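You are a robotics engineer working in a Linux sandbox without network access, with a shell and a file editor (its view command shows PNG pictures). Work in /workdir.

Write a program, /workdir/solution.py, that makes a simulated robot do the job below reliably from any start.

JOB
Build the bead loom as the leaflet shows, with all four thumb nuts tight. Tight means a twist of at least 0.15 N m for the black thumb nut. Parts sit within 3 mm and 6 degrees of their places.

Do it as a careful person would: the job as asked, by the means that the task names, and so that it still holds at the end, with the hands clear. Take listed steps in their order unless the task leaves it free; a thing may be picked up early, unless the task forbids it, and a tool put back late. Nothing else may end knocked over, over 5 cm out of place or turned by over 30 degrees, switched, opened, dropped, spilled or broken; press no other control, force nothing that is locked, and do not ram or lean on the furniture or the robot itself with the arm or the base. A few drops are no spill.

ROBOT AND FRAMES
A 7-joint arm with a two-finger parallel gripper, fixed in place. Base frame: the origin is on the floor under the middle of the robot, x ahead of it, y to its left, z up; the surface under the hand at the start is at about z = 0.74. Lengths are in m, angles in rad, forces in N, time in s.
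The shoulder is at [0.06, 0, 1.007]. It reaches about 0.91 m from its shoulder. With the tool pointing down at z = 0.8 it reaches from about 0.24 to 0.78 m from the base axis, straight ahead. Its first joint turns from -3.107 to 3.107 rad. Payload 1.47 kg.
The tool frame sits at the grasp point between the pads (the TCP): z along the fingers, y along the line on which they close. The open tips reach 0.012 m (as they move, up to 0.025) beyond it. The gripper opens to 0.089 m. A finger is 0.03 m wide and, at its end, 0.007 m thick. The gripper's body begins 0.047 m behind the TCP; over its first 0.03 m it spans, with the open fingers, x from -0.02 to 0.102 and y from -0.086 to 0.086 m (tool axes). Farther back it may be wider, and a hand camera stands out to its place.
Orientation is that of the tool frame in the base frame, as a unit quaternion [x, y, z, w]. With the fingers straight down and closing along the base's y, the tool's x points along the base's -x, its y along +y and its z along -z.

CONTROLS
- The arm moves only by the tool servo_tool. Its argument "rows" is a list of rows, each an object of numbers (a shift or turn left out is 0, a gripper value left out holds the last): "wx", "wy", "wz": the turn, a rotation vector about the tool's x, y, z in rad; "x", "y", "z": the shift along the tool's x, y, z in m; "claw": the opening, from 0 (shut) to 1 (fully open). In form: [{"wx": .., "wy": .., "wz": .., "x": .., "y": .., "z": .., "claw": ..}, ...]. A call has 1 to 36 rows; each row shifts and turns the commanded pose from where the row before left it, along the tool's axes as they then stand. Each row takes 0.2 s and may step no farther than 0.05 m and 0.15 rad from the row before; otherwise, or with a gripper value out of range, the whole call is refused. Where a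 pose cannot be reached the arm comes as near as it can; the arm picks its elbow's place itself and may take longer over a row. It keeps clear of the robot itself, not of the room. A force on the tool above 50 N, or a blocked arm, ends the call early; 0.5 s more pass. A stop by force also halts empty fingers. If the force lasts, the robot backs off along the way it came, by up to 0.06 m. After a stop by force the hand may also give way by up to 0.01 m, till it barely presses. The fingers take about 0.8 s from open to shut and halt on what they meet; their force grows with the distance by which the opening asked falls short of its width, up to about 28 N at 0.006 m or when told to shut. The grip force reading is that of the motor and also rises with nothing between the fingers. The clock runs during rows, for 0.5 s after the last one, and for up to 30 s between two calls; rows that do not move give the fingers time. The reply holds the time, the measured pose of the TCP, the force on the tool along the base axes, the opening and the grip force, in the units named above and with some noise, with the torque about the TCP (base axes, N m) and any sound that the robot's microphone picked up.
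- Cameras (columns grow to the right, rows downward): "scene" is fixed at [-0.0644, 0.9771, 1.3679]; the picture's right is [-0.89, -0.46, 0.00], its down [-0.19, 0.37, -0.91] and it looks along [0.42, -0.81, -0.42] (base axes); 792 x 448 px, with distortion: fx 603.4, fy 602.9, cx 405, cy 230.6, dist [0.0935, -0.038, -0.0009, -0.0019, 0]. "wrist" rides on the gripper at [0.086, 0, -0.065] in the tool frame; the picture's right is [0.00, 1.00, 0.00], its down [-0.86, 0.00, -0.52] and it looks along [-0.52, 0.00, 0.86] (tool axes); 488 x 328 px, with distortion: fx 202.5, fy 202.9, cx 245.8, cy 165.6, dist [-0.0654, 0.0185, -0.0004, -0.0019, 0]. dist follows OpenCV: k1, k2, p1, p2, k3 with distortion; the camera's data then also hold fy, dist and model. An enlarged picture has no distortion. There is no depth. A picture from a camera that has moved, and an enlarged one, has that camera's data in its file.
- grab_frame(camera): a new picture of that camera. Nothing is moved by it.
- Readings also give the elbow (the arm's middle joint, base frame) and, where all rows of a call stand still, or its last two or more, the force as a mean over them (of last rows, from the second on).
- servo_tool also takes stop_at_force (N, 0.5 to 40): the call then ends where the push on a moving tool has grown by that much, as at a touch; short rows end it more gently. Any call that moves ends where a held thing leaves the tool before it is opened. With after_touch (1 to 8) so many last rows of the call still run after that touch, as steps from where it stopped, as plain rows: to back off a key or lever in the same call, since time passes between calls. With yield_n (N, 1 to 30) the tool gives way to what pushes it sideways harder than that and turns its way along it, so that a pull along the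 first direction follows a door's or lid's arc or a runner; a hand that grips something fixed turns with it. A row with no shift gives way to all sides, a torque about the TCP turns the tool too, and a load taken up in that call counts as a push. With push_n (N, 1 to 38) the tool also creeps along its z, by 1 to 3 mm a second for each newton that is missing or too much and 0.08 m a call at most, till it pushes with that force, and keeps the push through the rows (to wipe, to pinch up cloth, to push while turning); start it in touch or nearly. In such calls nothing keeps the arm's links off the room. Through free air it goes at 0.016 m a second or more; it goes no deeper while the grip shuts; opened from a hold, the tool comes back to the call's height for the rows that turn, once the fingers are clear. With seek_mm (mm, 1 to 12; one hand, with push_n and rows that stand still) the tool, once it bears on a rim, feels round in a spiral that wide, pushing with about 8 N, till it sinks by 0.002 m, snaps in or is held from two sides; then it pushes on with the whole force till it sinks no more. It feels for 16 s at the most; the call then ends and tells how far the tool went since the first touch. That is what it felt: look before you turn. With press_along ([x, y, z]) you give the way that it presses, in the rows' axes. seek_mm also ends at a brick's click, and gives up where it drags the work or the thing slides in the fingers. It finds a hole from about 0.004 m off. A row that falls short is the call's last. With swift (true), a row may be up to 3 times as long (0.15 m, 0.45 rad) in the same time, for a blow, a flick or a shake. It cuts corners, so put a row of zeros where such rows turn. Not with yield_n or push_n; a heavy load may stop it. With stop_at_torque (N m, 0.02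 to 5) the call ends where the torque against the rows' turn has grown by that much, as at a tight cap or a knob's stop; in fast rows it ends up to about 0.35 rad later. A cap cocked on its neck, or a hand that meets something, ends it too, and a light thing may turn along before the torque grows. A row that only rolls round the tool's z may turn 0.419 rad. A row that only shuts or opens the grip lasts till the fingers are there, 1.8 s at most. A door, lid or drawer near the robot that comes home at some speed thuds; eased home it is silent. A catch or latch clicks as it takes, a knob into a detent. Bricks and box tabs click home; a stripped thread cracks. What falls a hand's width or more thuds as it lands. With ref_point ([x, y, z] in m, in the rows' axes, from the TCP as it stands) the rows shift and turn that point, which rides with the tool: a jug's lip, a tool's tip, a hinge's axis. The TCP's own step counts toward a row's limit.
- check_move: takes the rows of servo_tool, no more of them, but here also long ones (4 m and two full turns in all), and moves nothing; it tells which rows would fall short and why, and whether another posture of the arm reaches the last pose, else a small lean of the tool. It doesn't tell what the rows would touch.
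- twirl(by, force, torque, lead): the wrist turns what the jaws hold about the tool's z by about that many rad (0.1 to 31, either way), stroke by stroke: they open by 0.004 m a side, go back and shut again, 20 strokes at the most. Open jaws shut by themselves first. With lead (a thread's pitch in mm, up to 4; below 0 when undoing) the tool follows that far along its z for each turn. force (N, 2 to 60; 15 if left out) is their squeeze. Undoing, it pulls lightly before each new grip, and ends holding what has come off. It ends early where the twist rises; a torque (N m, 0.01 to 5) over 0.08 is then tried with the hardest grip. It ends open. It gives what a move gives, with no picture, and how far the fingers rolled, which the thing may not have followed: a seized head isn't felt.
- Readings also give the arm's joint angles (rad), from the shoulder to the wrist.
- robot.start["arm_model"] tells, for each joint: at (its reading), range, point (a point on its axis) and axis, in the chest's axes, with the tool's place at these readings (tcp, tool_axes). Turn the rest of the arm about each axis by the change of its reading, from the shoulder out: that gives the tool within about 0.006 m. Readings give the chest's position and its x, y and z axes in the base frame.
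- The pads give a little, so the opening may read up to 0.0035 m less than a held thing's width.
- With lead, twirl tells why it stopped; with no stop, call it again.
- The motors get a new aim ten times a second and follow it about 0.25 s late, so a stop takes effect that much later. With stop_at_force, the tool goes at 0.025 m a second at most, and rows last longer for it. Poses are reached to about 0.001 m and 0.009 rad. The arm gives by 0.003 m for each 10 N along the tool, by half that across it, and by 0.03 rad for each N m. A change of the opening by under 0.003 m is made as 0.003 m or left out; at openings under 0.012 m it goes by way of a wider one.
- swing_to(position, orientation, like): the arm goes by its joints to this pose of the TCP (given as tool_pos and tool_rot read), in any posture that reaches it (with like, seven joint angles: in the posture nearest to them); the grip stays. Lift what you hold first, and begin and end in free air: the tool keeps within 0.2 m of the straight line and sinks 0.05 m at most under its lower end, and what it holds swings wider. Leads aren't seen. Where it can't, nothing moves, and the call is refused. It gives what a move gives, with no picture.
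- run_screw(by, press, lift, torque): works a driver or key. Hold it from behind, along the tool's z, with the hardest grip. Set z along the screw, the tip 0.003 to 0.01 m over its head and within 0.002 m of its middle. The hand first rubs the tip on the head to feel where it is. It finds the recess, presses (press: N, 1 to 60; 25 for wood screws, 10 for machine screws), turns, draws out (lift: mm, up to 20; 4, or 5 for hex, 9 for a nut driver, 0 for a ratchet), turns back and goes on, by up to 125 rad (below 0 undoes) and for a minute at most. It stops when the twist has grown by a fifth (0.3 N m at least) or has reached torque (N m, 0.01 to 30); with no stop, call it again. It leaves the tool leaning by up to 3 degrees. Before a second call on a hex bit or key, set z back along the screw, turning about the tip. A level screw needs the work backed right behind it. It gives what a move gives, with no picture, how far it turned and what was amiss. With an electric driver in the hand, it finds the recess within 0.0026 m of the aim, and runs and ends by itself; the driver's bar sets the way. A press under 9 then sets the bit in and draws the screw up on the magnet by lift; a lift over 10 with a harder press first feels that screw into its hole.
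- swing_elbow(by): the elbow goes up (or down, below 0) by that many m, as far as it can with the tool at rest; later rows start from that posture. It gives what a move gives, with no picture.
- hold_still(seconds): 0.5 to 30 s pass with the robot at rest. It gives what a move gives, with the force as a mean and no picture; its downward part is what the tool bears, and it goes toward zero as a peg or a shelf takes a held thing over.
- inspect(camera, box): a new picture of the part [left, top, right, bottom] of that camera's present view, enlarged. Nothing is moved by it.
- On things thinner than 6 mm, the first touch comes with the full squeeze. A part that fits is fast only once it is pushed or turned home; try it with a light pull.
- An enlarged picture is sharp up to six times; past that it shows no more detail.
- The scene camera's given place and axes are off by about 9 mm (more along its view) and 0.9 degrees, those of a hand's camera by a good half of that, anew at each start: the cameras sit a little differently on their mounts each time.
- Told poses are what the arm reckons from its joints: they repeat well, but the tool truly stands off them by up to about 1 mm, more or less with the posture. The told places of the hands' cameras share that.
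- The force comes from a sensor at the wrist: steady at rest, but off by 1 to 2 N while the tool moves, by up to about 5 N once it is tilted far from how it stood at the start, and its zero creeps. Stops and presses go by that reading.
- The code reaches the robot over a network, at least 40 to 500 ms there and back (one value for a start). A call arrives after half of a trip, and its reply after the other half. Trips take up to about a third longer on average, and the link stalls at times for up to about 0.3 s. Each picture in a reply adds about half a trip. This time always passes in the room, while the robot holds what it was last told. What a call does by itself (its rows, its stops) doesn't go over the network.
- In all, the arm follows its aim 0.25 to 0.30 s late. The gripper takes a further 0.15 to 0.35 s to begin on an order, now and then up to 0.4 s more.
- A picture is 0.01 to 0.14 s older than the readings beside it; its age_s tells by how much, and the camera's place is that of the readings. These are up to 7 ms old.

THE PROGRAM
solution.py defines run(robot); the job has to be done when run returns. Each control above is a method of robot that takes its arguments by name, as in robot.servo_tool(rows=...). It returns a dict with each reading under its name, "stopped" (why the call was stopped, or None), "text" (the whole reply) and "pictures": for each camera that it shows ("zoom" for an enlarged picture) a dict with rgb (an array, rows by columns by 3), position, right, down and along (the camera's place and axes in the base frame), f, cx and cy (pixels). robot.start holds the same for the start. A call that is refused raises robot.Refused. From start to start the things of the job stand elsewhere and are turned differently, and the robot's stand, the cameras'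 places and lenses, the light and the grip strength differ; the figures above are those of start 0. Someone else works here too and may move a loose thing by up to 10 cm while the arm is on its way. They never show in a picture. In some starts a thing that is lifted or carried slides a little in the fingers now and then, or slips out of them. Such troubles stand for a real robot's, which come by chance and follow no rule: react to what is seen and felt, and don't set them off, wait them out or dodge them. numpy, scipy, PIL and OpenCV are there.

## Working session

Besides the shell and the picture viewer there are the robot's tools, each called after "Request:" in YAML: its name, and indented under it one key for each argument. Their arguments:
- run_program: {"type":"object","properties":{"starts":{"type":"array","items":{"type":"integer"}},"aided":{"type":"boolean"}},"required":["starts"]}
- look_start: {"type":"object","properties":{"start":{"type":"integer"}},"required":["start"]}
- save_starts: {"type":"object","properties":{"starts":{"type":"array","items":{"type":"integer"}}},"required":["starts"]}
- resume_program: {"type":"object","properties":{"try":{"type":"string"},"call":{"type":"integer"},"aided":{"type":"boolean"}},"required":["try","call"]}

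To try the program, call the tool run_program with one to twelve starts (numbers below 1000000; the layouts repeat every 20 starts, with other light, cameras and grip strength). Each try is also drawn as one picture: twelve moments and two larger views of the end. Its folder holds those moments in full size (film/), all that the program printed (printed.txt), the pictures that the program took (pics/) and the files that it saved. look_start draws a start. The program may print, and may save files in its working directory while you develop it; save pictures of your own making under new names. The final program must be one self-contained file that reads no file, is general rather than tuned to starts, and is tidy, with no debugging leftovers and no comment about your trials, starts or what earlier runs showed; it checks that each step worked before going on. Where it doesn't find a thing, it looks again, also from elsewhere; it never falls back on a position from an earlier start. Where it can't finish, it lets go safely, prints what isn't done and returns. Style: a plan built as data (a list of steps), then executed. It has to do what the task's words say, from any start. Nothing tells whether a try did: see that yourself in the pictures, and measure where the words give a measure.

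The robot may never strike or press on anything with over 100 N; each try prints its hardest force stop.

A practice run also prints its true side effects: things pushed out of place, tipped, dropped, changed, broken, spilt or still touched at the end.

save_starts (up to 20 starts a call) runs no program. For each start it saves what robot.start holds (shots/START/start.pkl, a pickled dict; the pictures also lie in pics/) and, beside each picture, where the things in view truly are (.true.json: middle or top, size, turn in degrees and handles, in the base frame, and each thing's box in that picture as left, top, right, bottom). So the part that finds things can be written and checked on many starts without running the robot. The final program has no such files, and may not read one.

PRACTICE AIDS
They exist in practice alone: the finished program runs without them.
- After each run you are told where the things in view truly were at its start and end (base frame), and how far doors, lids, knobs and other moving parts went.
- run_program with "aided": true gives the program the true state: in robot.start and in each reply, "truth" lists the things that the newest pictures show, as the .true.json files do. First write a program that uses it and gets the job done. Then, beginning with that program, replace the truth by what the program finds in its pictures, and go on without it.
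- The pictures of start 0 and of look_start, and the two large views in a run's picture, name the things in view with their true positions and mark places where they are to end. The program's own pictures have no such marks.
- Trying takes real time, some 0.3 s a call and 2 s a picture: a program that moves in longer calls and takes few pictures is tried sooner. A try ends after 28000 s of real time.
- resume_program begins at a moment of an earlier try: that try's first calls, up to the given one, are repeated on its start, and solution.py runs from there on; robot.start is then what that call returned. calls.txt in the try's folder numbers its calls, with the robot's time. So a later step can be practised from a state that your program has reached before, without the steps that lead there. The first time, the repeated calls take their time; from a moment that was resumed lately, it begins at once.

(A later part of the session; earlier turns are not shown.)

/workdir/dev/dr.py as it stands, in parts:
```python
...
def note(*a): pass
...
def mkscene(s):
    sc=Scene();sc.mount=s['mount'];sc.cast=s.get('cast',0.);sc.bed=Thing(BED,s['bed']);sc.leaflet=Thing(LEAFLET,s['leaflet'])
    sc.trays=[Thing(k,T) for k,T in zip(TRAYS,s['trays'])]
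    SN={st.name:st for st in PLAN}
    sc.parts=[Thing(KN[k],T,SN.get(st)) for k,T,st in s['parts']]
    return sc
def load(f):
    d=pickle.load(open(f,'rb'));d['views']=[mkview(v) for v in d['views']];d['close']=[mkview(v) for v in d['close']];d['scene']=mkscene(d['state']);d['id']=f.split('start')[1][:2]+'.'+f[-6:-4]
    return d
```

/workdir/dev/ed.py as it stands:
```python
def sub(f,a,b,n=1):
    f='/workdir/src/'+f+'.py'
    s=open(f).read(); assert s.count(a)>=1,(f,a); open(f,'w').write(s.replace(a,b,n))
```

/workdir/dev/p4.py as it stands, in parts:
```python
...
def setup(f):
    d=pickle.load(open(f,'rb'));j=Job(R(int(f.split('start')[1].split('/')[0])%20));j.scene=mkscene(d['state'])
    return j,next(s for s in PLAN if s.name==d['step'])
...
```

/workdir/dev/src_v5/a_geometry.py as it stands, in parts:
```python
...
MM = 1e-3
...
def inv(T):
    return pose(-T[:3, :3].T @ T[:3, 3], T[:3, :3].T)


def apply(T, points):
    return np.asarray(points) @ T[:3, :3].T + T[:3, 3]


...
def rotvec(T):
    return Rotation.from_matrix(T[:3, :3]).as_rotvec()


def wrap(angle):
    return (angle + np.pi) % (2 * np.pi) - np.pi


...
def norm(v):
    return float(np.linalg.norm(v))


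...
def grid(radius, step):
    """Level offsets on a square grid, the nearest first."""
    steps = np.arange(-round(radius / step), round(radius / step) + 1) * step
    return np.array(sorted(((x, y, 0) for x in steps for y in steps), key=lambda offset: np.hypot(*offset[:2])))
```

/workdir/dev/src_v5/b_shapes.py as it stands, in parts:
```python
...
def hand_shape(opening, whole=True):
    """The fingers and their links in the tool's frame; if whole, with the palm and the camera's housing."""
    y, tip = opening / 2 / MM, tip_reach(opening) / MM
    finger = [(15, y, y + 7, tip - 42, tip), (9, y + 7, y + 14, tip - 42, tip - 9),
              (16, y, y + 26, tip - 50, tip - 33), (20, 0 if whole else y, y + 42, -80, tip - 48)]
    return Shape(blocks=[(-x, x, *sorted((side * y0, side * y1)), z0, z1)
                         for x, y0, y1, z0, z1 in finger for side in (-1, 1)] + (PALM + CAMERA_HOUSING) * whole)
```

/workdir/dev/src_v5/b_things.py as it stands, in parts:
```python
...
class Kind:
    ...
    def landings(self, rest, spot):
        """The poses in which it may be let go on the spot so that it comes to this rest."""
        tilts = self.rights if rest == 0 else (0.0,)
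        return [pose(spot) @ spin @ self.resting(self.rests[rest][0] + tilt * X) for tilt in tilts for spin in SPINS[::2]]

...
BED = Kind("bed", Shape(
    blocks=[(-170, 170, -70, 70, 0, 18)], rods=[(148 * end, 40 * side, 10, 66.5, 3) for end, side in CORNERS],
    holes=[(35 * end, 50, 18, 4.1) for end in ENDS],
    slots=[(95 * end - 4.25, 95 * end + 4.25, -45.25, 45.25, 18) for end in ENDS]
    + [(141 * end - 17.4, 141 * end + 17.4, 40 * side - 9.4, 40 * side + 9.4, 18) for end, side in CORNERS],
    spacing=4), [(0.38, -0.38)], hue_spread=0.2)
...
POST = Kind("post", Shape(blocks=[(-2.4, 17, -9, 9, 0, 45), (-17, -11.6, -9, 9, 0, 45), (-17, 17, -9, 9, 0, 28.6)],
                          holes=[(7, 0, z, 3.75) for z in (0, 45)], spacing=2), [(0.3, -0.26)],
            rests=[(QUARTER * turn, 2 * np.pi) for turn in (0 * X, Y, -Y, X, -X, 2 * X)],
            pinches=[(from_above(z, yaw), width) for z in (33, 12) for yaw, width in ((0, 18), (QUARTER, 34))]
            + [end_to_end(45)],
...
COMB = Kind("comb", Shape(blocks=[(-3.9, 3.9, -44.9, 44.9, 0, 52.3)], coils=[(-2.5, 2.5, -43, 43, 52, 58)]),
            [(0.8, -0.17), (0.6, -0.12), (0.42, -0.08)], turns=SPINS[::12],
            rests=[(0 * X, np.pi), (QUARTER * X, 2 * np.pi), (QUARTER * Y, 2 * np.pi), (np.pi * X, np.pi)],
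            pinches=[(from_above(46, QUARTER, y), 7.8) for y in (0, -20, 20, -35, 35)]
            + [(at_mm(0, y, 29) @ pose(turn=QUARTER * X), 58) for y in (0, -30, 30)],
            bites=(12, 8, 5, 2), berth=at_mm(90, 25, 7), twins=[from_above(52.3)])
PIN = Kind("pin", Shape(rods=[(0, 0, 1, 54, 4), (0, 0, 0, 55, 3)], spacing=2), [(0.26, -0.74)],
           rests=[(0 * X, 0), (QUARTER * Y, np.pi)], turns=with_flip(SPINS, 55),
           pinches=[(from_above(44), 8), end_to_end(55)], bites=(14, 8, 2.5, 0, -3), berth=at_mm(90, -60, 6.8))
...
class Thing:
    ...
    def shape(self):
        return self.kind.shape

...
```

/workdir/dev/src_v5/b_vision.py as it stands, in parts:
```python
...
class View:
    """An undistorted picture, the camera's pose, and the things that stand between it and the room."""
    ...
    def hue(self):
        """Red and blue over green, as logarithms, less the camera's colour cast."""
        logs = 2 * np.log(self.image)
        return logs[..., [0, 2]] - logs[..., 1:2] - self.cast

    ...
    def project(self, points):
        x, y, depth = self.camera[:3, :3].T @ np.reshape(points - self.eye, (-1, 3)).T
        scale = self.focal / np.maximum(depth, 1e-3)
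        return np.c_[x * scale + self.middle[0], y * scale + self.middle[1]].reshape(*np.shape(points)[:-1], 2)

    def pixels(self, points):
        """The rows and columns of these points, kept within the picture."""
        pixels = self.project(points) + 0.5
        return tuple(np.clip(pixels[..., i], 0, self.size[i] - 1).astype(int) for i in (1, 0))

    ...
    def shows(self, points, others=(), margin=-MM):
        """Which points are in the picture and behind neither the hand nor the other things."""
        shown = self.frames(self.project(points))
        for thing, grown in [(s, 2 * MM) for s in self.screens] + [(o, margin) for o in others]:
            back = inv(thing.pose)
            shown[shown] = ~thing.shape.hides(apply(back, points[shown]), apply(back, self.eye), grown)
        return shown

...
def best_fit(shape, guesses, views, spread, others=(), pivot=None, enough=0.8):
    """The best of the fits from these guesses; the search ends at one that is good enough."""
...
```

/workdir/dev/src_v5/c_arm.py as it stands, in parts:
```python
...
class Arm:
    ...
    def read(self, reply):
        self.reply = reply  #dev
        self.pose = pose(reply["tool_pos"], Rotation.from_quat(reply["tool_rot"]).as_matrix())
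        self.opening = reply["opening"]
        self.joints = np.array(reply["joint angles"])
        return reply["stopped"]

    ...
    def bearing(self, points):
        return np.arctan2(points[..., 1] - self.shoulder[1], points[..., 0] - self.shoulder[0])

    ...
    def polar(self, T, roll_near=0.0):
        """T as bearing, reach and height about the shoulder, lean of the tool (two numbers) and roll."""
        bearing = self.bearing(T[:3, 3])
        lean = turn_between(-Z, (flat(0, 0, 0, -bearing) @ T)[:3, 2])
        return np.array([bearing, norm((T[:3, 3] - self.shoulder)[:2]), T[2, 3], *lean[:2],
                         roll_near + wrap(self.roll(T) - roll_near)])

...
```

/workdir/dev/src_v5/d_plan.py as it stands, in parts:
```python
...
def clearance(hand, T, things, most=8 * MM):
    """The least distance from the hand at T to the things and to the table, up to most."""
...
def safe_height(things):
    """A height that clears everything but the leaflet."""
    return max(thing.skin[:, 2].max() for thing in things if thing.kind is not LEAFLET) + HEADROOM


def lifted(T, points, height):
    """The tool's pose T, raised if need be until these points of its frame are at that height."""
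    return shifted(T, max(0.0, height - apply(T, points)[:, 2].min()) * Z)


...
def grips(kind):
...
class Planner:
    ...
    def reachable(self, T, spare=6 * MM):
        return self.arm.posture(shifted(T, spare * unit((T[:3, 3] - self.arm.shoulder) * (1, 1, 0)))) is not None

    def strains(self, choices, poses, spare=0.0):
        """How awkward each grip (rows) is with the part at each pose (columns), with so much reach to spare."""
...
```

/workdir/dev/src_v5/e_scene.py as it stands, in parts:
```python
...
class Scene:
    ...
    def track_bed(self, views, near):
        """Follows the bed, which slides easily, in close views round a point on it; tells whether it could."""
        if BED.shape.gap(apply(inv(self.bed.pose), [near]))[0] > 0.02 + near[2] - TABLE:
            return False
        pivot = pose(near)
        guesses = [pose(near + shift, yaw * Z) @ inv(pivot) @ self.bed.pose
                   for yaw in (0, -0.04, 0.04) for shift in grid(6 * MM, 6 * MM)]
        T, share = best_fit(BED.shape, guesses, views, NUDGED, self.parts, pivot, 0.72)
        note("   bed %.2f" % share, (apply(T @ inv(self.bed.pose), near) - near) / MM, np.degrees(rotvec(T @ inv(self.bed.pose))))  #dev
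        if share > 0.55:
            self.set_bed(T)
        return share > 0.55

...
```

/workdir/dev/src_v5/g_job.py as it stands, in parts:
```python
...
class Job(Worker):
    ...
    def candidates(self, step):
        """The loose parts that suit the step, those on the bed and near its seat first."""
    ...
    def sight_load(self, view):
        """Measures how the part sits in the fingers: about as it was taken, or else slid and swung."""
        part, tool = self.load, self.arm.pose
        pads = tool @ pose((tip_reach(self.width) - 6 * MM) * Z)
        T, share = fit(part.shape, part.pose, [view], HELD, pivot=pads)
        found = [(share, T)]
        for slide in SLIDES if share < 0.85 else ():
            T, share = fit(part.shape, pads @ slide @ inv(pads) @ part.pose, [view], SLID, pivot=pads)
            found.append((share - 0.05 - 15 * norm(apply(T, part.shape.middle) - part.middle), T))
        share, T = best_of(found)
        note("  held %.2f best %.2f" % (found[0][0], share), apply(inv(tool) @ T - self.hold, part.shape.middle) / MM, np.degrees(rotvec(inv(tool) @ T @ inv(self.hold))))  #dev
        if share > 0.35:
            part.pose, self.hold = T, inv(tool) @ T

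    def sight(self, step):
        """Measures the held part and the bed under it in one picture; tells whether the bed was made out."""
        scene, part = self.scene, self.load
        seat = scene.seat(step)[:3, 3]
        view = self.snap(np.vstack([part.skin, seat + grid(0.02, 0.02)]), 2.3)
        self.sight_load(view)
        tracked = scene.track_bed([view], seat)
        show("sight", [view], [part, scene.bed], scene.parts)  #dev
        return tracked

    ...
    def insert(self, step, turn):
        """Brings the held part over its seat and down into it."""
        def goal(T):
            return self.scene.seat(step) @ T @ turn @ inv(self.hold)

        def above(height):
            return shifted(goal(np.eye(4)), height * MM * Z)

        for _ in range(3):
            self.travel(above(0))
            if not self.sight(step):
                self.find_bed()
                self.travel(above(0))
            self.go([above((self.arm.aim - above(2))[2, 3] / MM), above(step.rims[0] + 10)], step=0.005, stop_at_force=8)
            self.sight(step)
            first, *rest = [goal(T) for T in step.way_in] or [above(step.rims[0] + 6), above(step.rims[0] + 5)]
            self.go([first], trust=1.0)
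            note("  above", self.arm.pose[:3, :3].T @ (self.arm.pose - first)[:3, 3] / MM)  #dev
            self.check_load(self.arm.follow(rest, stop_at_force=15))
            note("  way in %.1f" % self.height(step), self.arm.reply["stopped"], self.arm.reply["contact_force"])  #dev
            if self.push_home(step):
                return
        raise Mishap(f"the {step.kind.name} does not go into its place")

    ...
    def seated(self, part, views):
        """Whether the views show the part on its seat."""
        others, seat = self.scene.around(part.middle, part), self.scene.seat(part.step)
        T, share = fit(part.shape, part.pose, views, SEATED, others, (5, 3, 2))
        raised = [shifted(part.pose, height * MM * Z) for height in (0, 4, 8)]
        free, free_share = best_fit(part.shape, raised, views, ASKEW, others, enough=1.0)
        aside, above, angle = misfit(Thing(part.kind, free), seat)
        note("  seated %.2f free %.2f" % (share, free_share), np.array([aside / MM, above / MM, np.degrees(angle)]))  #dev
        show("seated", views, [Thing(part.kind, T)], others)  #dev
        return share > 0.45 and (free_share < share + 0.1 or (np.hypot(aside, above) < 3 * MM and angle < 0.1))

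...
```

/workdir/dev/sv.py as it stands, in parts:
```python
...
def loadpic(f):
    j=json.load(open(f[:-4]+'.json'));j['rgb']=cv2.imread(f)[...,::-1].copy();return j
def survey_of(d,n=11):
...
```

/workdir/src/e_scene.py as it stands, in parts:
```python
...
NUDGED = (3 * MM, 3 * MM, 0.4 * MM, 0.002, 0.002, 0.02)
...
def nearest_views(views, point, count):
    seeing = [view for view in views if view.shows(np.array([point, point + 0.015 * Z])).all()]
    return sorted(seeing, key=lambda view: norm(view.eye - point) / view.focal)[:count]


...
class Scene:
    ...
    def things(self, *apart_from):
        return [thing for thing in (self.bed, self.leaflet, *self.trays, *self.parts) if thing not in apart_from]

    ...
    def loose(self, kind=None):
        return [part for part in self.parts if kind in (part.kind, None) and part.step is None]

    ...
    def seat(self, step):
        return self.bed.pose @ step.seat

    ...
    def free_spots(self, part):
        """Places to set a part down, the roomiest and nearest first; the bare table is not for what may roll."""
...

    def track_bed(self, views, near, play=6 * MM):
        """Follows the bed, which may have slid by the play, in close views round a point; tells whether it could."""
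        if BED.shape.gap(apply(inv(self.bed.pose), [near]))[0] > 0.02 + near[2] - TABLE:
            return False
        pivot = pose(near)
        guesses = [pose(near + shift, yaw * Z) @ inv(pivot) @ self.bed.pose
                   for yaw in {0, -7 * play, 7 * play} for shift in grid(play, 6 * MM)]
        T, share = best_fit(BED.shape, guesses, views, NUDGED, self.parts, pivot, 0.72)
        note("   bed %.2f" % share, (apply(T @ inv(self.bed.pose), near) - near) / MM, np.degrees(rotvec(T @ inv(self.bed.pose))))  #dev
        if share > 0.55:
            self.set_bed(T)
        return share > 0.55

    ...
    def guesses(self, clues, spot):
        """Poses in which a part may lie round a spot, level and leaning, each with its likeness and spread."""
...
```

```bash
cd /workdir && python - <<'EOF'
exec(open('dev/ed.py').read())
sub('e_scene','''    def track_bed(self, views, near, play=6 * MM):
        """Follows the bed, which may have slid by the play, in close views round a point; tells whether it could."""''',
'''    def track_bed(self, views, near, touched=True):
        """Follows the bed, which slides when touched, in close views round a point on it; tells whether it could."""''')
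sub('e_scene','''for yaw in {0, -7 * play, 7 * play} for shift in grid(play, 6 * MM)]''','''for yaw in (0, -0.04, 0.04) for shift in grid(6 * MM, 6 * MM)]''')
sub('e_scene','''best_fit(BED.shape, guesses, views, NUDGED, self.parts, pivot, 0.72)''','''best_fit(BED.shape, guesses if touched else guesses[:1], views, NUDGED, self.parts, pivot, 0.72)''')
sub('g_job','''    def sight(self, step):''','''    def sight(self, step, touched=True):''')
sub('g_job','''scene.track_bed([view], seat)''','''scene.track_bed([view], seat, touched)''')
sub('g_job','''            self.sight(step)
            first''','''            self.sight(step, touched=False)
            first''')
sub('g_job','''        part, tool = self.load, self.arm.pose
        pads =''','''        def oddness(change):
            slide = apply(change, pads[:3, 3]) - pads[:3, 3]
            fall = max(0.0, -slide[2])
            return 0.05 + 12 * fall + 40 * norm(slide + fall * Z) + 0.3 * norm(rotvec(change))

        part, tool = self.load, self.arm.pose
        pads =''')
sub('g_job','''found.append((share - 0.05 - 15 * norm(apply(T, part.shape.middle) - part.middle), T))''','''found.append((share - oddness(T @ inv(part.pose)), T))''')
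sub('g_job','''"""Measures how the part sits in the fingers: about as it was taken, or else slid and swung."""''','''"""Measures how the part sits in the fingers: about as it was taken, or else slid down and swung."""''')
sub('g_job','''        return share > 0.45 and (free_share < share + 0.1 or (np.hypot(aside, above) < 3 * MM and angle < 0.1))''',
'''        within = np.hypot(aside, above) < 3 * MM and angle < 0.1
        return share > max(0.45, free_share - 0.1) or (within and free_share > 0.5)''')
EOF
cat dev/sv.py; head -30 runs/018_start101/calls.txt | cut -c1-150; ls runs/018_start101/pics | grep png | wc -l;  ls runs/018_start101/ | grep jpg | wc -l
```

```text
import os
os.environ.setdefault('SRC','a_geometry b_shapes b_vision b_things c_arm d_plan e_scene')
exec(open('/workdir/dev/lib.py').read())
import json
def note(*a): print(*[np.round(x,3) if isinstance(x,(float,np.floating)) else x for x in a])
def loadpic(f):
    j=json.load(open(f[:-4]+'.json'));j['rgb']=cv2.imread(f)[...,::-1].copy();return j
def survey_of(d,n=11):
    F=sorted(glob.glob(d+'/pics/*_zoom.png'));P=[loadpic(f) for f in F[:n+1]]
    w=loadpic(d+'/pics/000_wrist.png')
    lens=pose((.086,0,-.065),np.array([[0,1,0],[-.857,0,-.515],[-.515,0,.857]]).T)
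    V=[]
    for p in P[1:]:
        if abs(p['f']-P[1]['f'])>1 or abs(p['cy']-P[1]['cy'])>1: break
        v=View(p);v.screens=[Thing(Kind('hand',hand_shape(.089,False)),v.told@inv(lens))];V.append(v)
    return View(P[0]),V
def ortho(v,T,xs,ys,z):
    P=np.stack(np.meshgrid(xs,ys),-1);P=np.dstack([P,np.full(P.shape[:2],z)])*MM
    return cv2.remap(v.rgb,v.project(apply(T,P)).astype(np.float32),None,cv2.INTER_CUBIC)
1 0.1 s inspect
2 11.4 s servo_tool
3 14.9 s swing_to
4 17.6 s servo_tool
5 18.8 s swing_to
6 18.9 s inspect
7 20.4 s servo_tool
8 20.6 s inspect
9 22.7 s servo_tool
10 22.8 s inspect
11 26.8 s servo_tool
12 28.4 s swing_to
13 28.5 s inspect
14 30.7 s servo_tool
15 30.8 s inspect
16 35.4 s servo_tool
17 35.5 s inspect
18 40.0 s servo_tool
19 41.3 s swing_to
20 41.4 s inspect
21 43.5 s servo_tool
22 43.6 s inspect
23 47.6 s servo_tool
24 47.7 s inspect
25 50.0 s servo_tool
26 51.4 s swing_to
27 51.5 s inspect
28 53.1 s servo_tool
29 53.2 s inspect
30 79.5 s servo_tool
198
218
```

```bash
cd /workdir && export OMP_NUM_THREADS=1 OPENBLAS_NUM_THREADS=1 && cat > /tmp/lf.py <<'EOF'
exec(open('/workdir/dev/sv.py').read())
exec(open('/workdir/dev/dr.py').read().split("def note(*a): pass")[1])
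ims=[];H=[]
for d in sorted(glob.glob('/workdir/runs/018_start*')):
    st=pickle.load(open(sorted(glob.glob(d+'/s0*.pkl'))[0],'rb'))['state'];sc=mkscene(st)
    o,V=survey_of(d)
    for v in V: v.camera=v.told@sc.mount;v.cast=sc.cast
    for p in sc.loose(PIN):
        P=apply(p.pose,[(0,0,z*MM) for z in range(14,52,2)])
        h=np.vstack([v.hue[v.pixels(P[v.shows(P,sc.things(p))])] for v in nearest_views(V,p.middle,3)])
        print(d[-3:],np.round(sc.cast,2),np.percentile(h,[20,50,80],axis=0).T.round(2).tolist())
    T=sc.leaflet.pose
    ys,zs=np.linspace(210,-210,560),np.linspace(297,0,396)
    P=np.stack(np.meshgrid(ys,zs),-1);P=np.dstack([np.zeros(P.shape[:2]),P])*MM
    ims.append(cv2.remap(o.rgb,o.project(apply(T,P)).astype(np.float32),None,cv2.INTER_CUBIC))
cv2.imwrite('/workdir/pics/c.png',np.vstack([np.hstack([cv2.resize(i,(373,264)) for i in ims[k:k+4]]) for k in (0,4,8)])[...,::-1])
EOF
python /tmp/lf.py
```

```text
100 [ 0.04 -0.01] [[0.05, 0.32, 0.44], [-0.96, -0.65, -0.47]]
100 [ 0.04 -0.01] [[0.3, 0.4, 0.43], [-0.58, -0.52, -0.46]]
101 [ 0.07 -0.12] [[0.08, 0.32, 0.46], [-0.99, -0.81, -0.64]]
t90 [-0.04  0.03] [[0.2, 0.35, 0.45], [-1.0, -0.87, -0.77]]
t90 [-0.04  0.03] [[0.26, 0.37, 0.45], [-0.62, -0.53, -0.25]]
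t91 [0.02 0.03] [[0.1, 0.4, 0.47], [-1.0, -0.89, -0.81]]
t91 [0.02 0.03] [[0.28, 0.45, 0.46], [-0.77, -0.56, -0.54]]
t92 [-0.03 -0.  ] [[0.11, 0.26, 0.39], [-0.92, -0.73, -0.62]]
t92 [-0.03 -0.  ] [[0.24, 0.4, 0.42], [-0.53, -0.47, -0.43]]
t93 [ 0.   -0.05] [[0.14, 0.34, 0.43], [-0.95, -0.88, -0.67]]
t93 [ 0.   -0.05] [[0.3, 0.41, 0.44], [-0.76, -0.57, -0.47]]
t94 [ 0.01 -0.05] [[0.27, 0.36, 0.42], [-1.0, -0.88, -0.77]]
t94 [ 0.01 -0.05] [[0.36, 0.46, 0.48], [-0.6, -0.53, -0.47]]
t95 [-0.02  0.02] [[0.33, 0.4, 0.48], [-0.96, -0.86, -0.8]]
t95 [-0.02  0.02] [[0.32, 0.45, 0.46], [-0.66, -0.6, -0.52]]
t96 [-0.02  0.01] [[0.07, 0.31, 0.46], [-1.07, -0.78, -0.72]]
t96 [-0.02  0.01] [[0.1, 0.15, 0.34], [-0.65, -0.62, -0.29]]
t97 [ 0.02 -0.02] [[0.19, 0.33, 0.49], [-0.99, -0.86, -0.72]]
t97 [ 0.02 -0.02] [[0.31, 0.44, 0.46], [-0.73, -0.58, -0.5]]
t98 [-0.02  0.03] [[0.06, 0.26, 0.4], [-0.87, -0.77, -0.65]]
t98 [-0.02  0.03] [[0.25, 0.38, 0.41], [-0.76, -0.58, -0.38]]
t99 [-0.04  0.03] [[0.18, 0.34, 0.45], [-0.95, -0.84, -0.72]]
t99 [-0.04  0.03] [[0.18, 0.3, 0.37], [-0.63, -0.58, -0.27]]
```

View /workdir/pics/c.png

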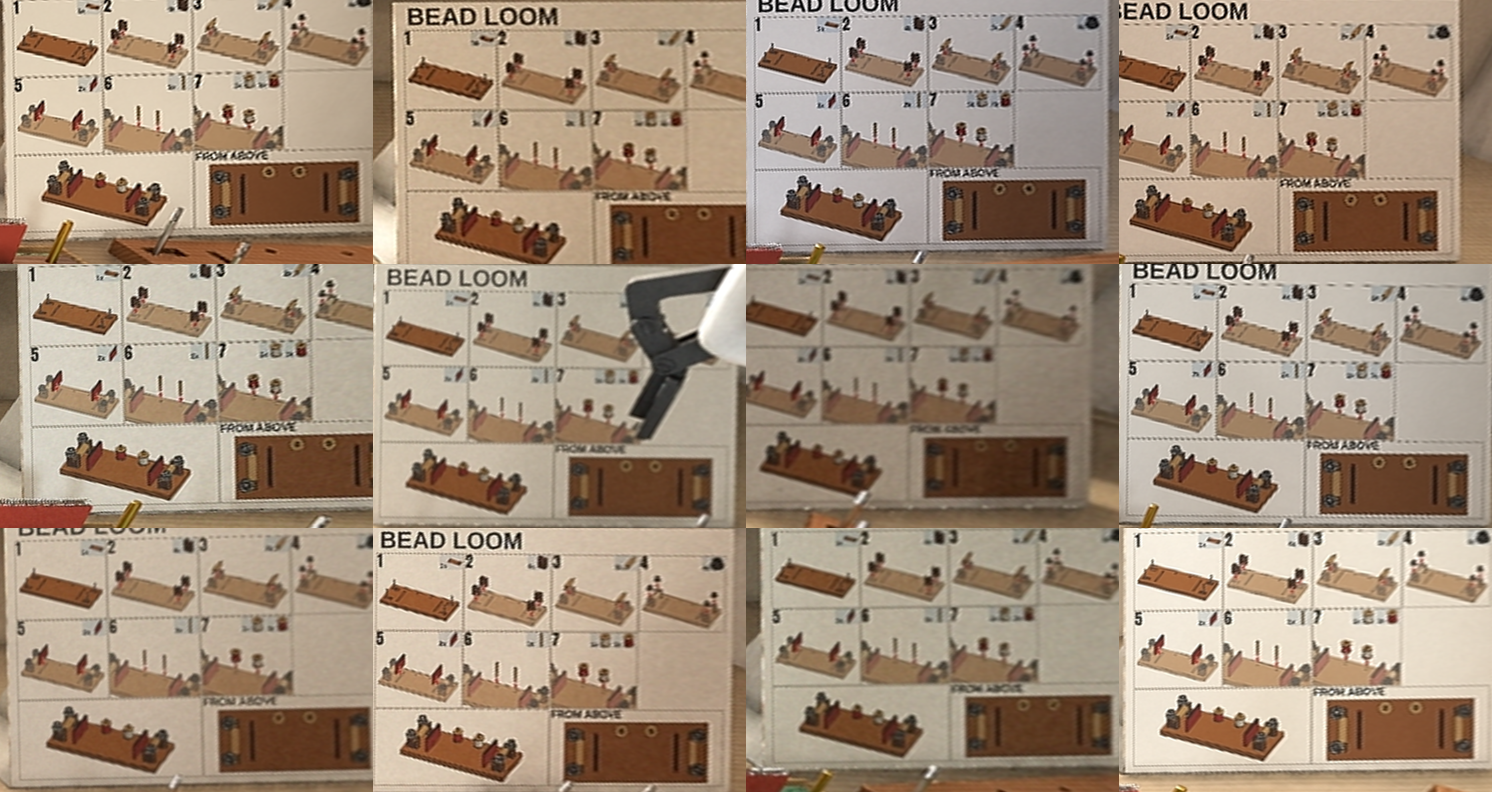

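```bash
cd /workdir && export OMP_NUM_THREADS=1 OPENBLAS_NUM_THREADS=1 && cat > /tmp/ph.py <<'EOF'
exec(open('/workdir/dev/sv.py').read())
exec(open('/workdir/dev/dr.py').read().split("def note(*a): pass")[1])
for d in sorted(glob.glob('/workdir/runs/018_start*')):
    S=[(f,pickle.load(open(f,'rb'))) for f in sorted(glob.glob(d+'/s0*.pkl'))]
    f,s=next((f,s) for f,s in S if s['step']=='red reel');sc=mkscene(s['state']);t=int(f[-9:-4])
    calls=[l.split() for l in open(d+'/calls.txt')]
    ns=[int(c[0]) for c in calls if c[0].isdigit() and c[3]=='inspect' and float(c[1])<t+1][-2:]
    out=[]
    for n in ns:
        v=View(loadpic(d+'/pics/%03d_zoom.png'%n),sc.mount,sc.cast)
        p=[p for p in sc.parts if p.kind is PIN and p.step and p.step.name=='pin 2'][0]
        P=apply(p.pose,[(0,0,z*MM) for z in range(14,50,2)])
        out.append(np.percentile(v.hue[v.pixels(P)],[20,50,80],axis=0).T.round(2).tolist())
    print(d[-3:],out)
EOF
python /tmp/ph.py; cat dev/d8.py
```

```text
exec(open('/workdir/dev/dr.py').read())
from multiprocessing import Pool
REF=pickle.load(open('/workdir/dev/dropref.pkl','rb'))
ONLY=sys.argv[1:] 
def one(fs):
    extra=[];R={}
    for f in fs:
        d=load(f);sc=d['scene'];kind=KN[d['kind']];sc.parts+=extra
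        if d['id'] not in REF: continue
        t0=time.time();th=Thing(kind,REF[d['id']]);extra.append(th)
        if ONLY and d['id'] not in ONLY and kind.name[:4] not in ONLY: continue
        area=sc.area(.008,.1);area=area[np.linalg.norm((area-d['near'])[:,:2],axis=1)<.22]
        S=sc.suspects(kind,d['views'],area);t1=time.time()
        U=[]
        for s,p in S:
            if all(norm((p.middle-q.middle)[:2])>.02 for _,q in U): U.append((s,p))
        rank=next((i for i,(s,p) in enumerate(U) if norm((p.middle-th.middle)[:2])<.025),-1)
        s,p=sc.identify(U[rank][1],d['close']) if rank>=0 else (0,th);t2=time.time()
        fl=max((u for i,u in enumerate(U) if i!=rank),key=lambda u:u[0])
        if fl[0]>.3:
            v=nearest_views(d['views'],fl[1].middle,1)[0];u=v.project(fl[1].middle).astype(int)
            im=np.pad(overlay(v,[fl[1]],2),((120,120),(120,120),(0,0)))[2*u[1]:2*u[1]+240,2*u[0]:2*u[0]+240];cv2.imwrite('/tmp/false_%s_%s_%.2f.png'%(d['id'],kind.name[:4],fl[0]),im[...,::-1])
        m=misfit(p,th.pose);R[d['id']]=p.pose
        sc.parts.append(th);fake=Thing(kind,shifted(th.pose,np.array([.05,0,0])));fs_,_=sc.identify(fake,d['close'])
        print(d['id'],kind.name[:5],'rank',rank,'s1 %.2f'%U[rank][0],'false %.2f'%max(s for i,(s,_) in enumerate(U) if i!=rank),'| s2 %.2f false %.2f'%(s,fs_),'vs ref %.1f %.1f %.0f'%(m[0]/MM,m[1]/MM,np.degrees(m[2])),'vs truth',np.round((p.middle-d['truth']['centre'])/MM,1),'%.0fs %.0fs'%(t1-t0,t2-t1),flush=True)
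    return R
groups={}
for f in DROPS: groups.setdefault(os.path.dirname(f),[]).append(f)
with Pool(2) as p: RR=p.map(one,list(groups.values()),1)
if not ONLY: pickle.dump({k:v for R in RR for k,v in R.items()},open('/workdir/dev/dropfound.pkl','wb'))Traceback (most recent call last):
  File "/tmp/ph.py", line 10, in <module>
    v=View(loadpic(d+'/pics/%03d_zoom.png'%n),sc.mount,sc.cast)
           ~~~~~~~^^^^^^^^^^^^^^^^^^^^^^^^^^^
  File "<string>", line 7, in loadpic
FileNotFoundError: [Errno 2] No such file or directory: '/workdir/runs/018_start100/pics/328_zoom.json'
```

```bash
cd /workdir && export OMP_NUM_THREADS=1 OPENBLAS_NUM_THREADS=1 && ls runs/018_start100/pics | grep png | tail -3; ls runs/018_start90/pics | grep png | tail -3; tail -3 runs/018_start90/calls.txt; sed -i "s#    calls=.*#    calls=[l.split() for l in open(d+'/calls.txt')];F=sorted(glob.glob(d+'/pics/*_zoom.png'));I=[c for c in calls if c[0].isdigit() and c[3]=='inspect']#; s#    ns=.*#    ns=[i for i,c in enumerate(I) if float(c[1])<t+1][-2:]#; s#loadpic(d+'/pics/%03d_zoom.png'%n)#loadpic(F[n])#" /tmp/ph.py && python /tmp/ph.py
```

```text
770_zoom.png
772_zoom.png
775_zoom.png
419_zoom.png
421_zoom.png
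423_zoom.png
376 1359.8 s inspect
377 1361.9 s servo_tool
378 1362.0 s inspect
100 [[[0.45, 0.51, 0.6], [-1.05, -0.97, -0.94]], [[0.54, 0.57, 0.61], [-1.12, -1.09, -1.05]]]
101 [[[0.41, 0.45, 0.51], [-0.98, -0.92, -0.91]], [[0.46, 0.51, 0.56], [-0.93, -0.92, -0.88]]]
t90 [[[0.6, 0.61, 0.62], [-1.1, -1.06, -1.01]], [[0.6, 0.61, 0.62], [-1.16, -1.14, -1.09]]]
t91 [[[0.45, 0.5, 0.55], [-0.91, -0.9, -0.89]], [[0.57, 0.6, 0.62], [-1.08, -1.07, -1.04]]]
t92 [[[0.47, 0.54, 0.59], [-1.01, -0.96, -0.91]], [[0.55, 0.56, 0.59], [-0.94, -0.91, -0.9]]]
t93 [[[0.48, 0.51, 0.53], [-0.85, -0.81, -0.78]], [[0.5, 0.51, 0.52], [-0.77, -0.76, -0.73]]]
t94 [[[0.52, 0.57, 0.6], [-1.11, -1.06, -1.01]], [[0.51, 0.55, 0.6], [-1.12, -1.07, -1.0]]]
t95 [[[0.41, 0.44, 0.52], [-1.0, -0.97, -0.96]], [[0.45, 0.51, 0.59], [-1.02, -0.95, -0.91]]]
t96 [[[0.47, 0.52, 0.58], [-1.16, -1.09, -1.03]], [[0.5, 0.57, 0.63], [-1.21, -1.13, -1.06]]]
t97 [[[0.34, 0.44, 0.53], [-0.8, -0.55, -0.48]], [[0.59, 0.6, 0.62], [-1.1, -1.09, -1.08]]]
t98 [[[0.44, 0.49, 0.55], [-1.07, -0.96, -0.93]], [[0.49, 0.53, 0.6], [-1.05, -0.95, -0.89]]]
t99 [[[0.62, 0.62, 0.63], [-1.03, -1.01, -0.99]], [[0.58, 0.62, 0.65], [-1.21, -1.16, -1.1]]]
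```

```bash
cd /workdir && export OMP_NUM_THREADS=1 OPENBLAS_NUM_THREADS=1 && python dev/d8.py pin | cut -c1-75 | sort > /tmp/a.txt; python - <<'EOF'
exec(open('dev/ed.py').read())
sub('b_things','''spacing=2), [(0.26, -0.74)],
''','''spacing=2),
           [(0.26, -0.74), (0.42, -0.6), (0.38, -0.9), (0.55, -1.02)],
''')
EOF
python dev/d8.py pin | cut -c1-75 | sort > /tmp/b.txt; paste /tmp/a.txt /tmp/b.txt | awk '{print $1,$4,$6,$8,$11,$13,"=>",$22,$24,$26,$29,$31}' | head -30; head -2 /tmp/b.txt
```

```text
60.13 0 0.48 0.15 0.44 0.00 => 0 0.47 0.14 0.48 0.00
61.13 0 0.36 0.09 0.39 0.09 => 0 0.36 0.08 0.40 0.07
62.12 0 0.46 0.10 0.55 0.01 => rank s1 false s2 false
62.13 0 0.27 0.15 0.29 0.05 => rank s1 false s2 false
63.12 0 0.44 0.11 0.37 0.09 => 0 0.46 0.17 0.31 0.13
63.13 0 0.44 0.05 0.31 0.15 => 0 0.42 0.16 0.33 0.22
64.13 0 0.35 0.16 0.58 0.05 => 0 0.39 0.16 0.57 0.05
65.12 0 0.44 0.08 0.52 0.06 => 0 0.45 0.16 0.54 0.06
65.13 0 0.52 0.15 0.48 0.03 => 0 0.52 0.28 0.48 0.03
66.12 0 0.30 0.13 0.38 0.07 => 0 0.30 0.15 0.38 0.09
66.13 0 0.34 0.07 0.22 0.02 => 0 0.38 0.11 0.49 0.03
67.12 0 0.23 0.20 0.34 0.10 => 1 0.31 0.31 0.39 0.16
67.13 0 0.40 0.21 0.43 0.11 => 0 0.40 0.34 0.53 0.32
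68.12 0 0.28 0.10 0.36 0.09 => rank s1 false s2 false
68.13 0 0.37 0.25 0.50 0.16 => 0 0.37 0.18 0.54 0.22
70.12 0 0.32 0.12 0.33 0.09 => 0 0.32 0.15 0.34 0.14
70.13 0 0.35 0.12 0.40 0.06 => 0 0.35 0.19 0.43 0.06
60.13 pin rank 0 s1 0.47 false 0.14 | s2 0.48 false 0.00 vs ref 0.1 -0.4 1 
61.13 pin rank 0 s1 0.36 false 0.08 | s2 0.40 false 0.07 vs ref 0.0 -0.2 0 
```

```bash
cd /workdir && export OMP_NUM_THREADS=1 OPENBLAS_NUM_THREADS=1 && python - <<'EOF'
exec(open('dev/ed.py').read())
sub('b_things','''(0.42, -0.6), (0.38, -0.9), (0.55, -1.02)]''','''(0.4, -0.9), (0.55, -1.02)]''')
EOF
python dev/d8.py pin | sort > /tmp/b.txt; paste <(awk '{print $1,$4,$6,$8,$11,$13,"=>"}' /tmp/a.txt) <(awk '{print $4,$6,$8,$11,$13}' /tmp/b.txt); python dev/d9.py '018_start*' | cut -c1-200
```

```text
60.13 0 0.48 0.15 0.44 0.00 =>	0 0.48 0.15 0.47 0.00
61.13 0 0.36 0.09 0.39 0.09 =>	0 0.36 0.09 0.40 0.09
62.12 0 0.46 0.10 0.55 0.01 =>	0 0.46 0.10 0.57 0.01
62.13 0 0.27 0.15 0.29 0.05 =>	0 0.27 0.15 0.29 0.05
63.12 0 0.44 0.11 0.37 0.09 =>	0 0.47 0.11 0.39 0.09
63.13 0 0.44 0.05 0.31 0.15 =>	0 0.44 0.05 0.31 0.15
64.13 0 0.35 0.16 0.58 0.05 =>	0 0.37 0.16 0.59 0.05
65.12 0 0.44 0.08 0.52 0.06 =>	0 0.46 0.08 0.54 0.06
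65.13 0 0.52 0.15 0.48 0.03 =>	0 0.52 0.15 0.48 0.03
66.12 0 0.30 0.13 0.38 0.07 =>	0 0.30 0.13 0.38 0.07
66.13 0 0.34 0.07 0.22 0.02 =>	0 0.36 0.07 0.49 0.02
67.12 0 0.23 0.20 0.34 0.10 =>	0 0.25 0.20 0.34 0.10
67.13 0 0.40 0.21 0.43 0.11 =>	0 0.40 0.21 0.51 0.11
68.12 0 0.28 0.10 0.36 0.09 =>	0 0.29 0.10 0.39 0.09
68.13 0 0.37 0.25 0.50 0.16 =>	0 0.37 0.25 0.54 0.18
70.12 0 0.32 0.12 0.33 0.09 =>	0 0.33 0.12 0.34 0.09
70.13 0 0.35 0.12 0.40 0.06 =>	0 0.35 0.12 0.42 0.06
01 True True 11 15 0 [0.431 0.571 0.578 0.751] ['0.704', '0.695'] 0.47 0.53 0.58 0.36 0.43 0.74   15+13s
00 True True 11 16 0 [0.449 0.403 0.441 0.699] ['0.741', '0.693'] 0.49 0.42 0.52 0.28 0.32 0.47   17+13s
91 True True 11 16 0 [0.543 0.441 0.516 0.86 ] ['0.724', '0.732'] 0.5 0.6 0.61 0.33 0.27 0.52   15+13s
90 True True 11 16 0 [0.562 0.508 0.533 0.759] ['0.708', '0.773'] 0.61 0.51 0.49 0.44 0.29 0.59   17+15s
92 True True 11 16 0 [0.426 0.391 0.472 0.674] ['0.704', '0.637'] 0.51 0.51 0.5 0.26 0.26 0.59   15+15s
93 True True 11 16 0 [0.516 0.607 0.601 0.789] ['0.747', '0.81 '] 0.62 0.58 0.66 0.3 0.34 0.65   14+14s
95 True True 11 16 0 [0.559 0.391 0.419 0.825] ['0.719', '0.773'] 0.54 0.62 0.62 0.27 0.25 0.73   15+13s
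94 True True 11 16 0 [0.528 0.426 0.488 0.593] ['0.655', '0.766'] 0.55 0.46 0.62 0.49 0.29 0.55   16+15s
96 True True 11 16 0 [0.466 0.558 0.514 0.604] ['0.794', '0.655'] 0.63 0.51 0.63 0.33 0.27 0.71   16+15s
97 True True 11 16 0 [0.5   0.576 0.535 0.828] ['0.724', '0.761'] 0.56 0.55 0.62 0.37 0.37 0.66   18+13s
99 True True 11 16 0 [0.552 0.455 0.564 0.609] ['0.755', '0.689'] 0.51 0.48 0.54 0.4 0.29 0.64   15+13s
98 True True 11 16 0 [0.519 0.538 0.521 0.701] ['0.765', '0.683'] 0.53 0.52 0.65 0.4 0.31 0.75   16+15s
```

```bash
cd /workdir && export OMP_NUM_THREADS=1 OPENBLAS_NUM_THREADS=1 && cat > /tmp/t2.py <<'EOF'
exec(open('/workdir/dev/p4.py').read().replace("'p4' in","'zz' in"))
j,step=setup('/workdir/runs/017_start83/s01748.pkl');sc=j.scene
part=j.candidates(step)[0];P=j.planner;things=sc.things(part);seat=sc.seat(step)
print(step.name,'seat',seat[:3,3],norm(seat[:2,3]-(.06,0)),'bearing',P.arm.bearing(seat[:3,3]),'comb y axis rel',np.degrees(wrap(np.arctan2(seat[1,1],seat[0,1])-P.arm.bearing(seat[:3,3]))))
print([(p.kind.name,p.step and p.step.name) for p in sc.parts])
G=grips(COMB);ends=[seat@t for t in COMB.turns]
spot=sc.free_spots(part)[0]
L=[T@t for T in COMB.landings(1,spot) for t in COMB.turns]
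picks=P.strains(G,L);places=P.strains(G,ends,spare=.03);pl0=P.strains(G,ends,spare=0)
ok=np.isfinite(picks).any(1)
print(len(G),ok.sum(),(ok&np.isfinite(places).any(1)).sum(),(ok&np.isfinite(pl0).any(1)).sum())
for i in np.flatnonzero(ok&np.isfinite(pl0).any(1))[np.argsort((picks.min(1)+pl0.min(1))[ok&np.isfinite(pl0).any(1)])][:400:16]:
    g=G[i];k=pl0[i].argmin();tool=ends[k]@g.pose;pk=L[picks[i].argmin()]@g.pose
    bulk=np.vstack([hand_shape(g.width).corners,g.skin])
    print('w%.0f'%(g.width/MM),'pick %.1f place %.1f/%.1f'%(picks[i].min(),pl0[i].min(),places[i].min()),'lean %.0f>%.0f'%tuple(np.degrees(np.arccos(-T[2,2])) for T in (pk,tool)),'clr %.1f %.1f'%(clearance(hand_shape(g.width),pk,things)/MM,clearance(hand_shape(g.width),tool,things)/MM),'reach',P.reachable(pk),P.reachable(lifted(pk,bulk,safe_height(things)),2*MM),'|',P.reachable(tool),P.reachable(lifted(tool,bulk,safe_height(things)),2*MM),P.arm.polar(tool)[3:].round(1))
EOF
python /tmp/t2.py
```

```text
comb 2 seat [0.538 0.398 0.747] 0.622351987451636 bearing 0.6942289780068359 comb y axis rel 7.311623678337108
[('reel', None), ('thumb nut', None), ('post', 'post 3'), ('thumb nut', None), ('thumb nut', None), ('post', 'post 2'), ('reel', None), ('post', 'post 1'), ('roller', 'roller 1'), ('post', 'post 4'), ('roller', 'roller 2'), ('thumb nut', 'thumb nut 3'), ('comb', 'comb 1'), ('pin', None), ('pin', None), ('comb', None)]
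4200 2598 108 148
w8 pick 5.6 place 5.0/5.0 lean 50>40 clr -0.1 8.0 reach False False | False False [ 0.1 -0.7 -0.1]
w8 pick 5.6 place 5.0/5.0 lean 50>40 clr -0.1 8.0 reach False False | False False [ 0.1 -0.7 -0.1]
w8 pick 5.6 place 5.0/5.0 lean 50>40 clr -9.1 8.0 reach False False | False False [ 0.1 -0.7 -0.1]
w8 pick 5.6 place 5.0/5.0 lean 50>40 clr -4.7 2.9 reach False False | False False [ 0.1 -0.7 -0.1]
w8 pick 7.9 place 2.8/2.8 lean 60>30 clr -5.4 7.9 reach False False | False False [ 0.1 -0.5 -0.1]
w8 pick 7.9 place 2.8/2.8 lean 60>30 clr -5.0 8.0 reach True True | False False [ 0.1 -0.5 -0.1]
w8 pick 7.9 place 2.8/2.8 lean 60>30 clr -4.1 8.0 reach True True | False False [ 0.1 -0.5 -0.1]
w8 pick 10.6 place 1.3/1.3 lean 70>20 clr -5.3 8.0 reach True True | False True [ 0.  -0.3 -0.1]
w8 pick 13.8 place 0.4/inf lean 80>10 clr 8.0 8.0 reach False True | True True [-0.   0.2 -0.1]
w8 pick 13.8 place 0.4/inf lean 80>10 clr 8.0 8.0 reach True True | True True [-0.   0.2 -0.1]
```

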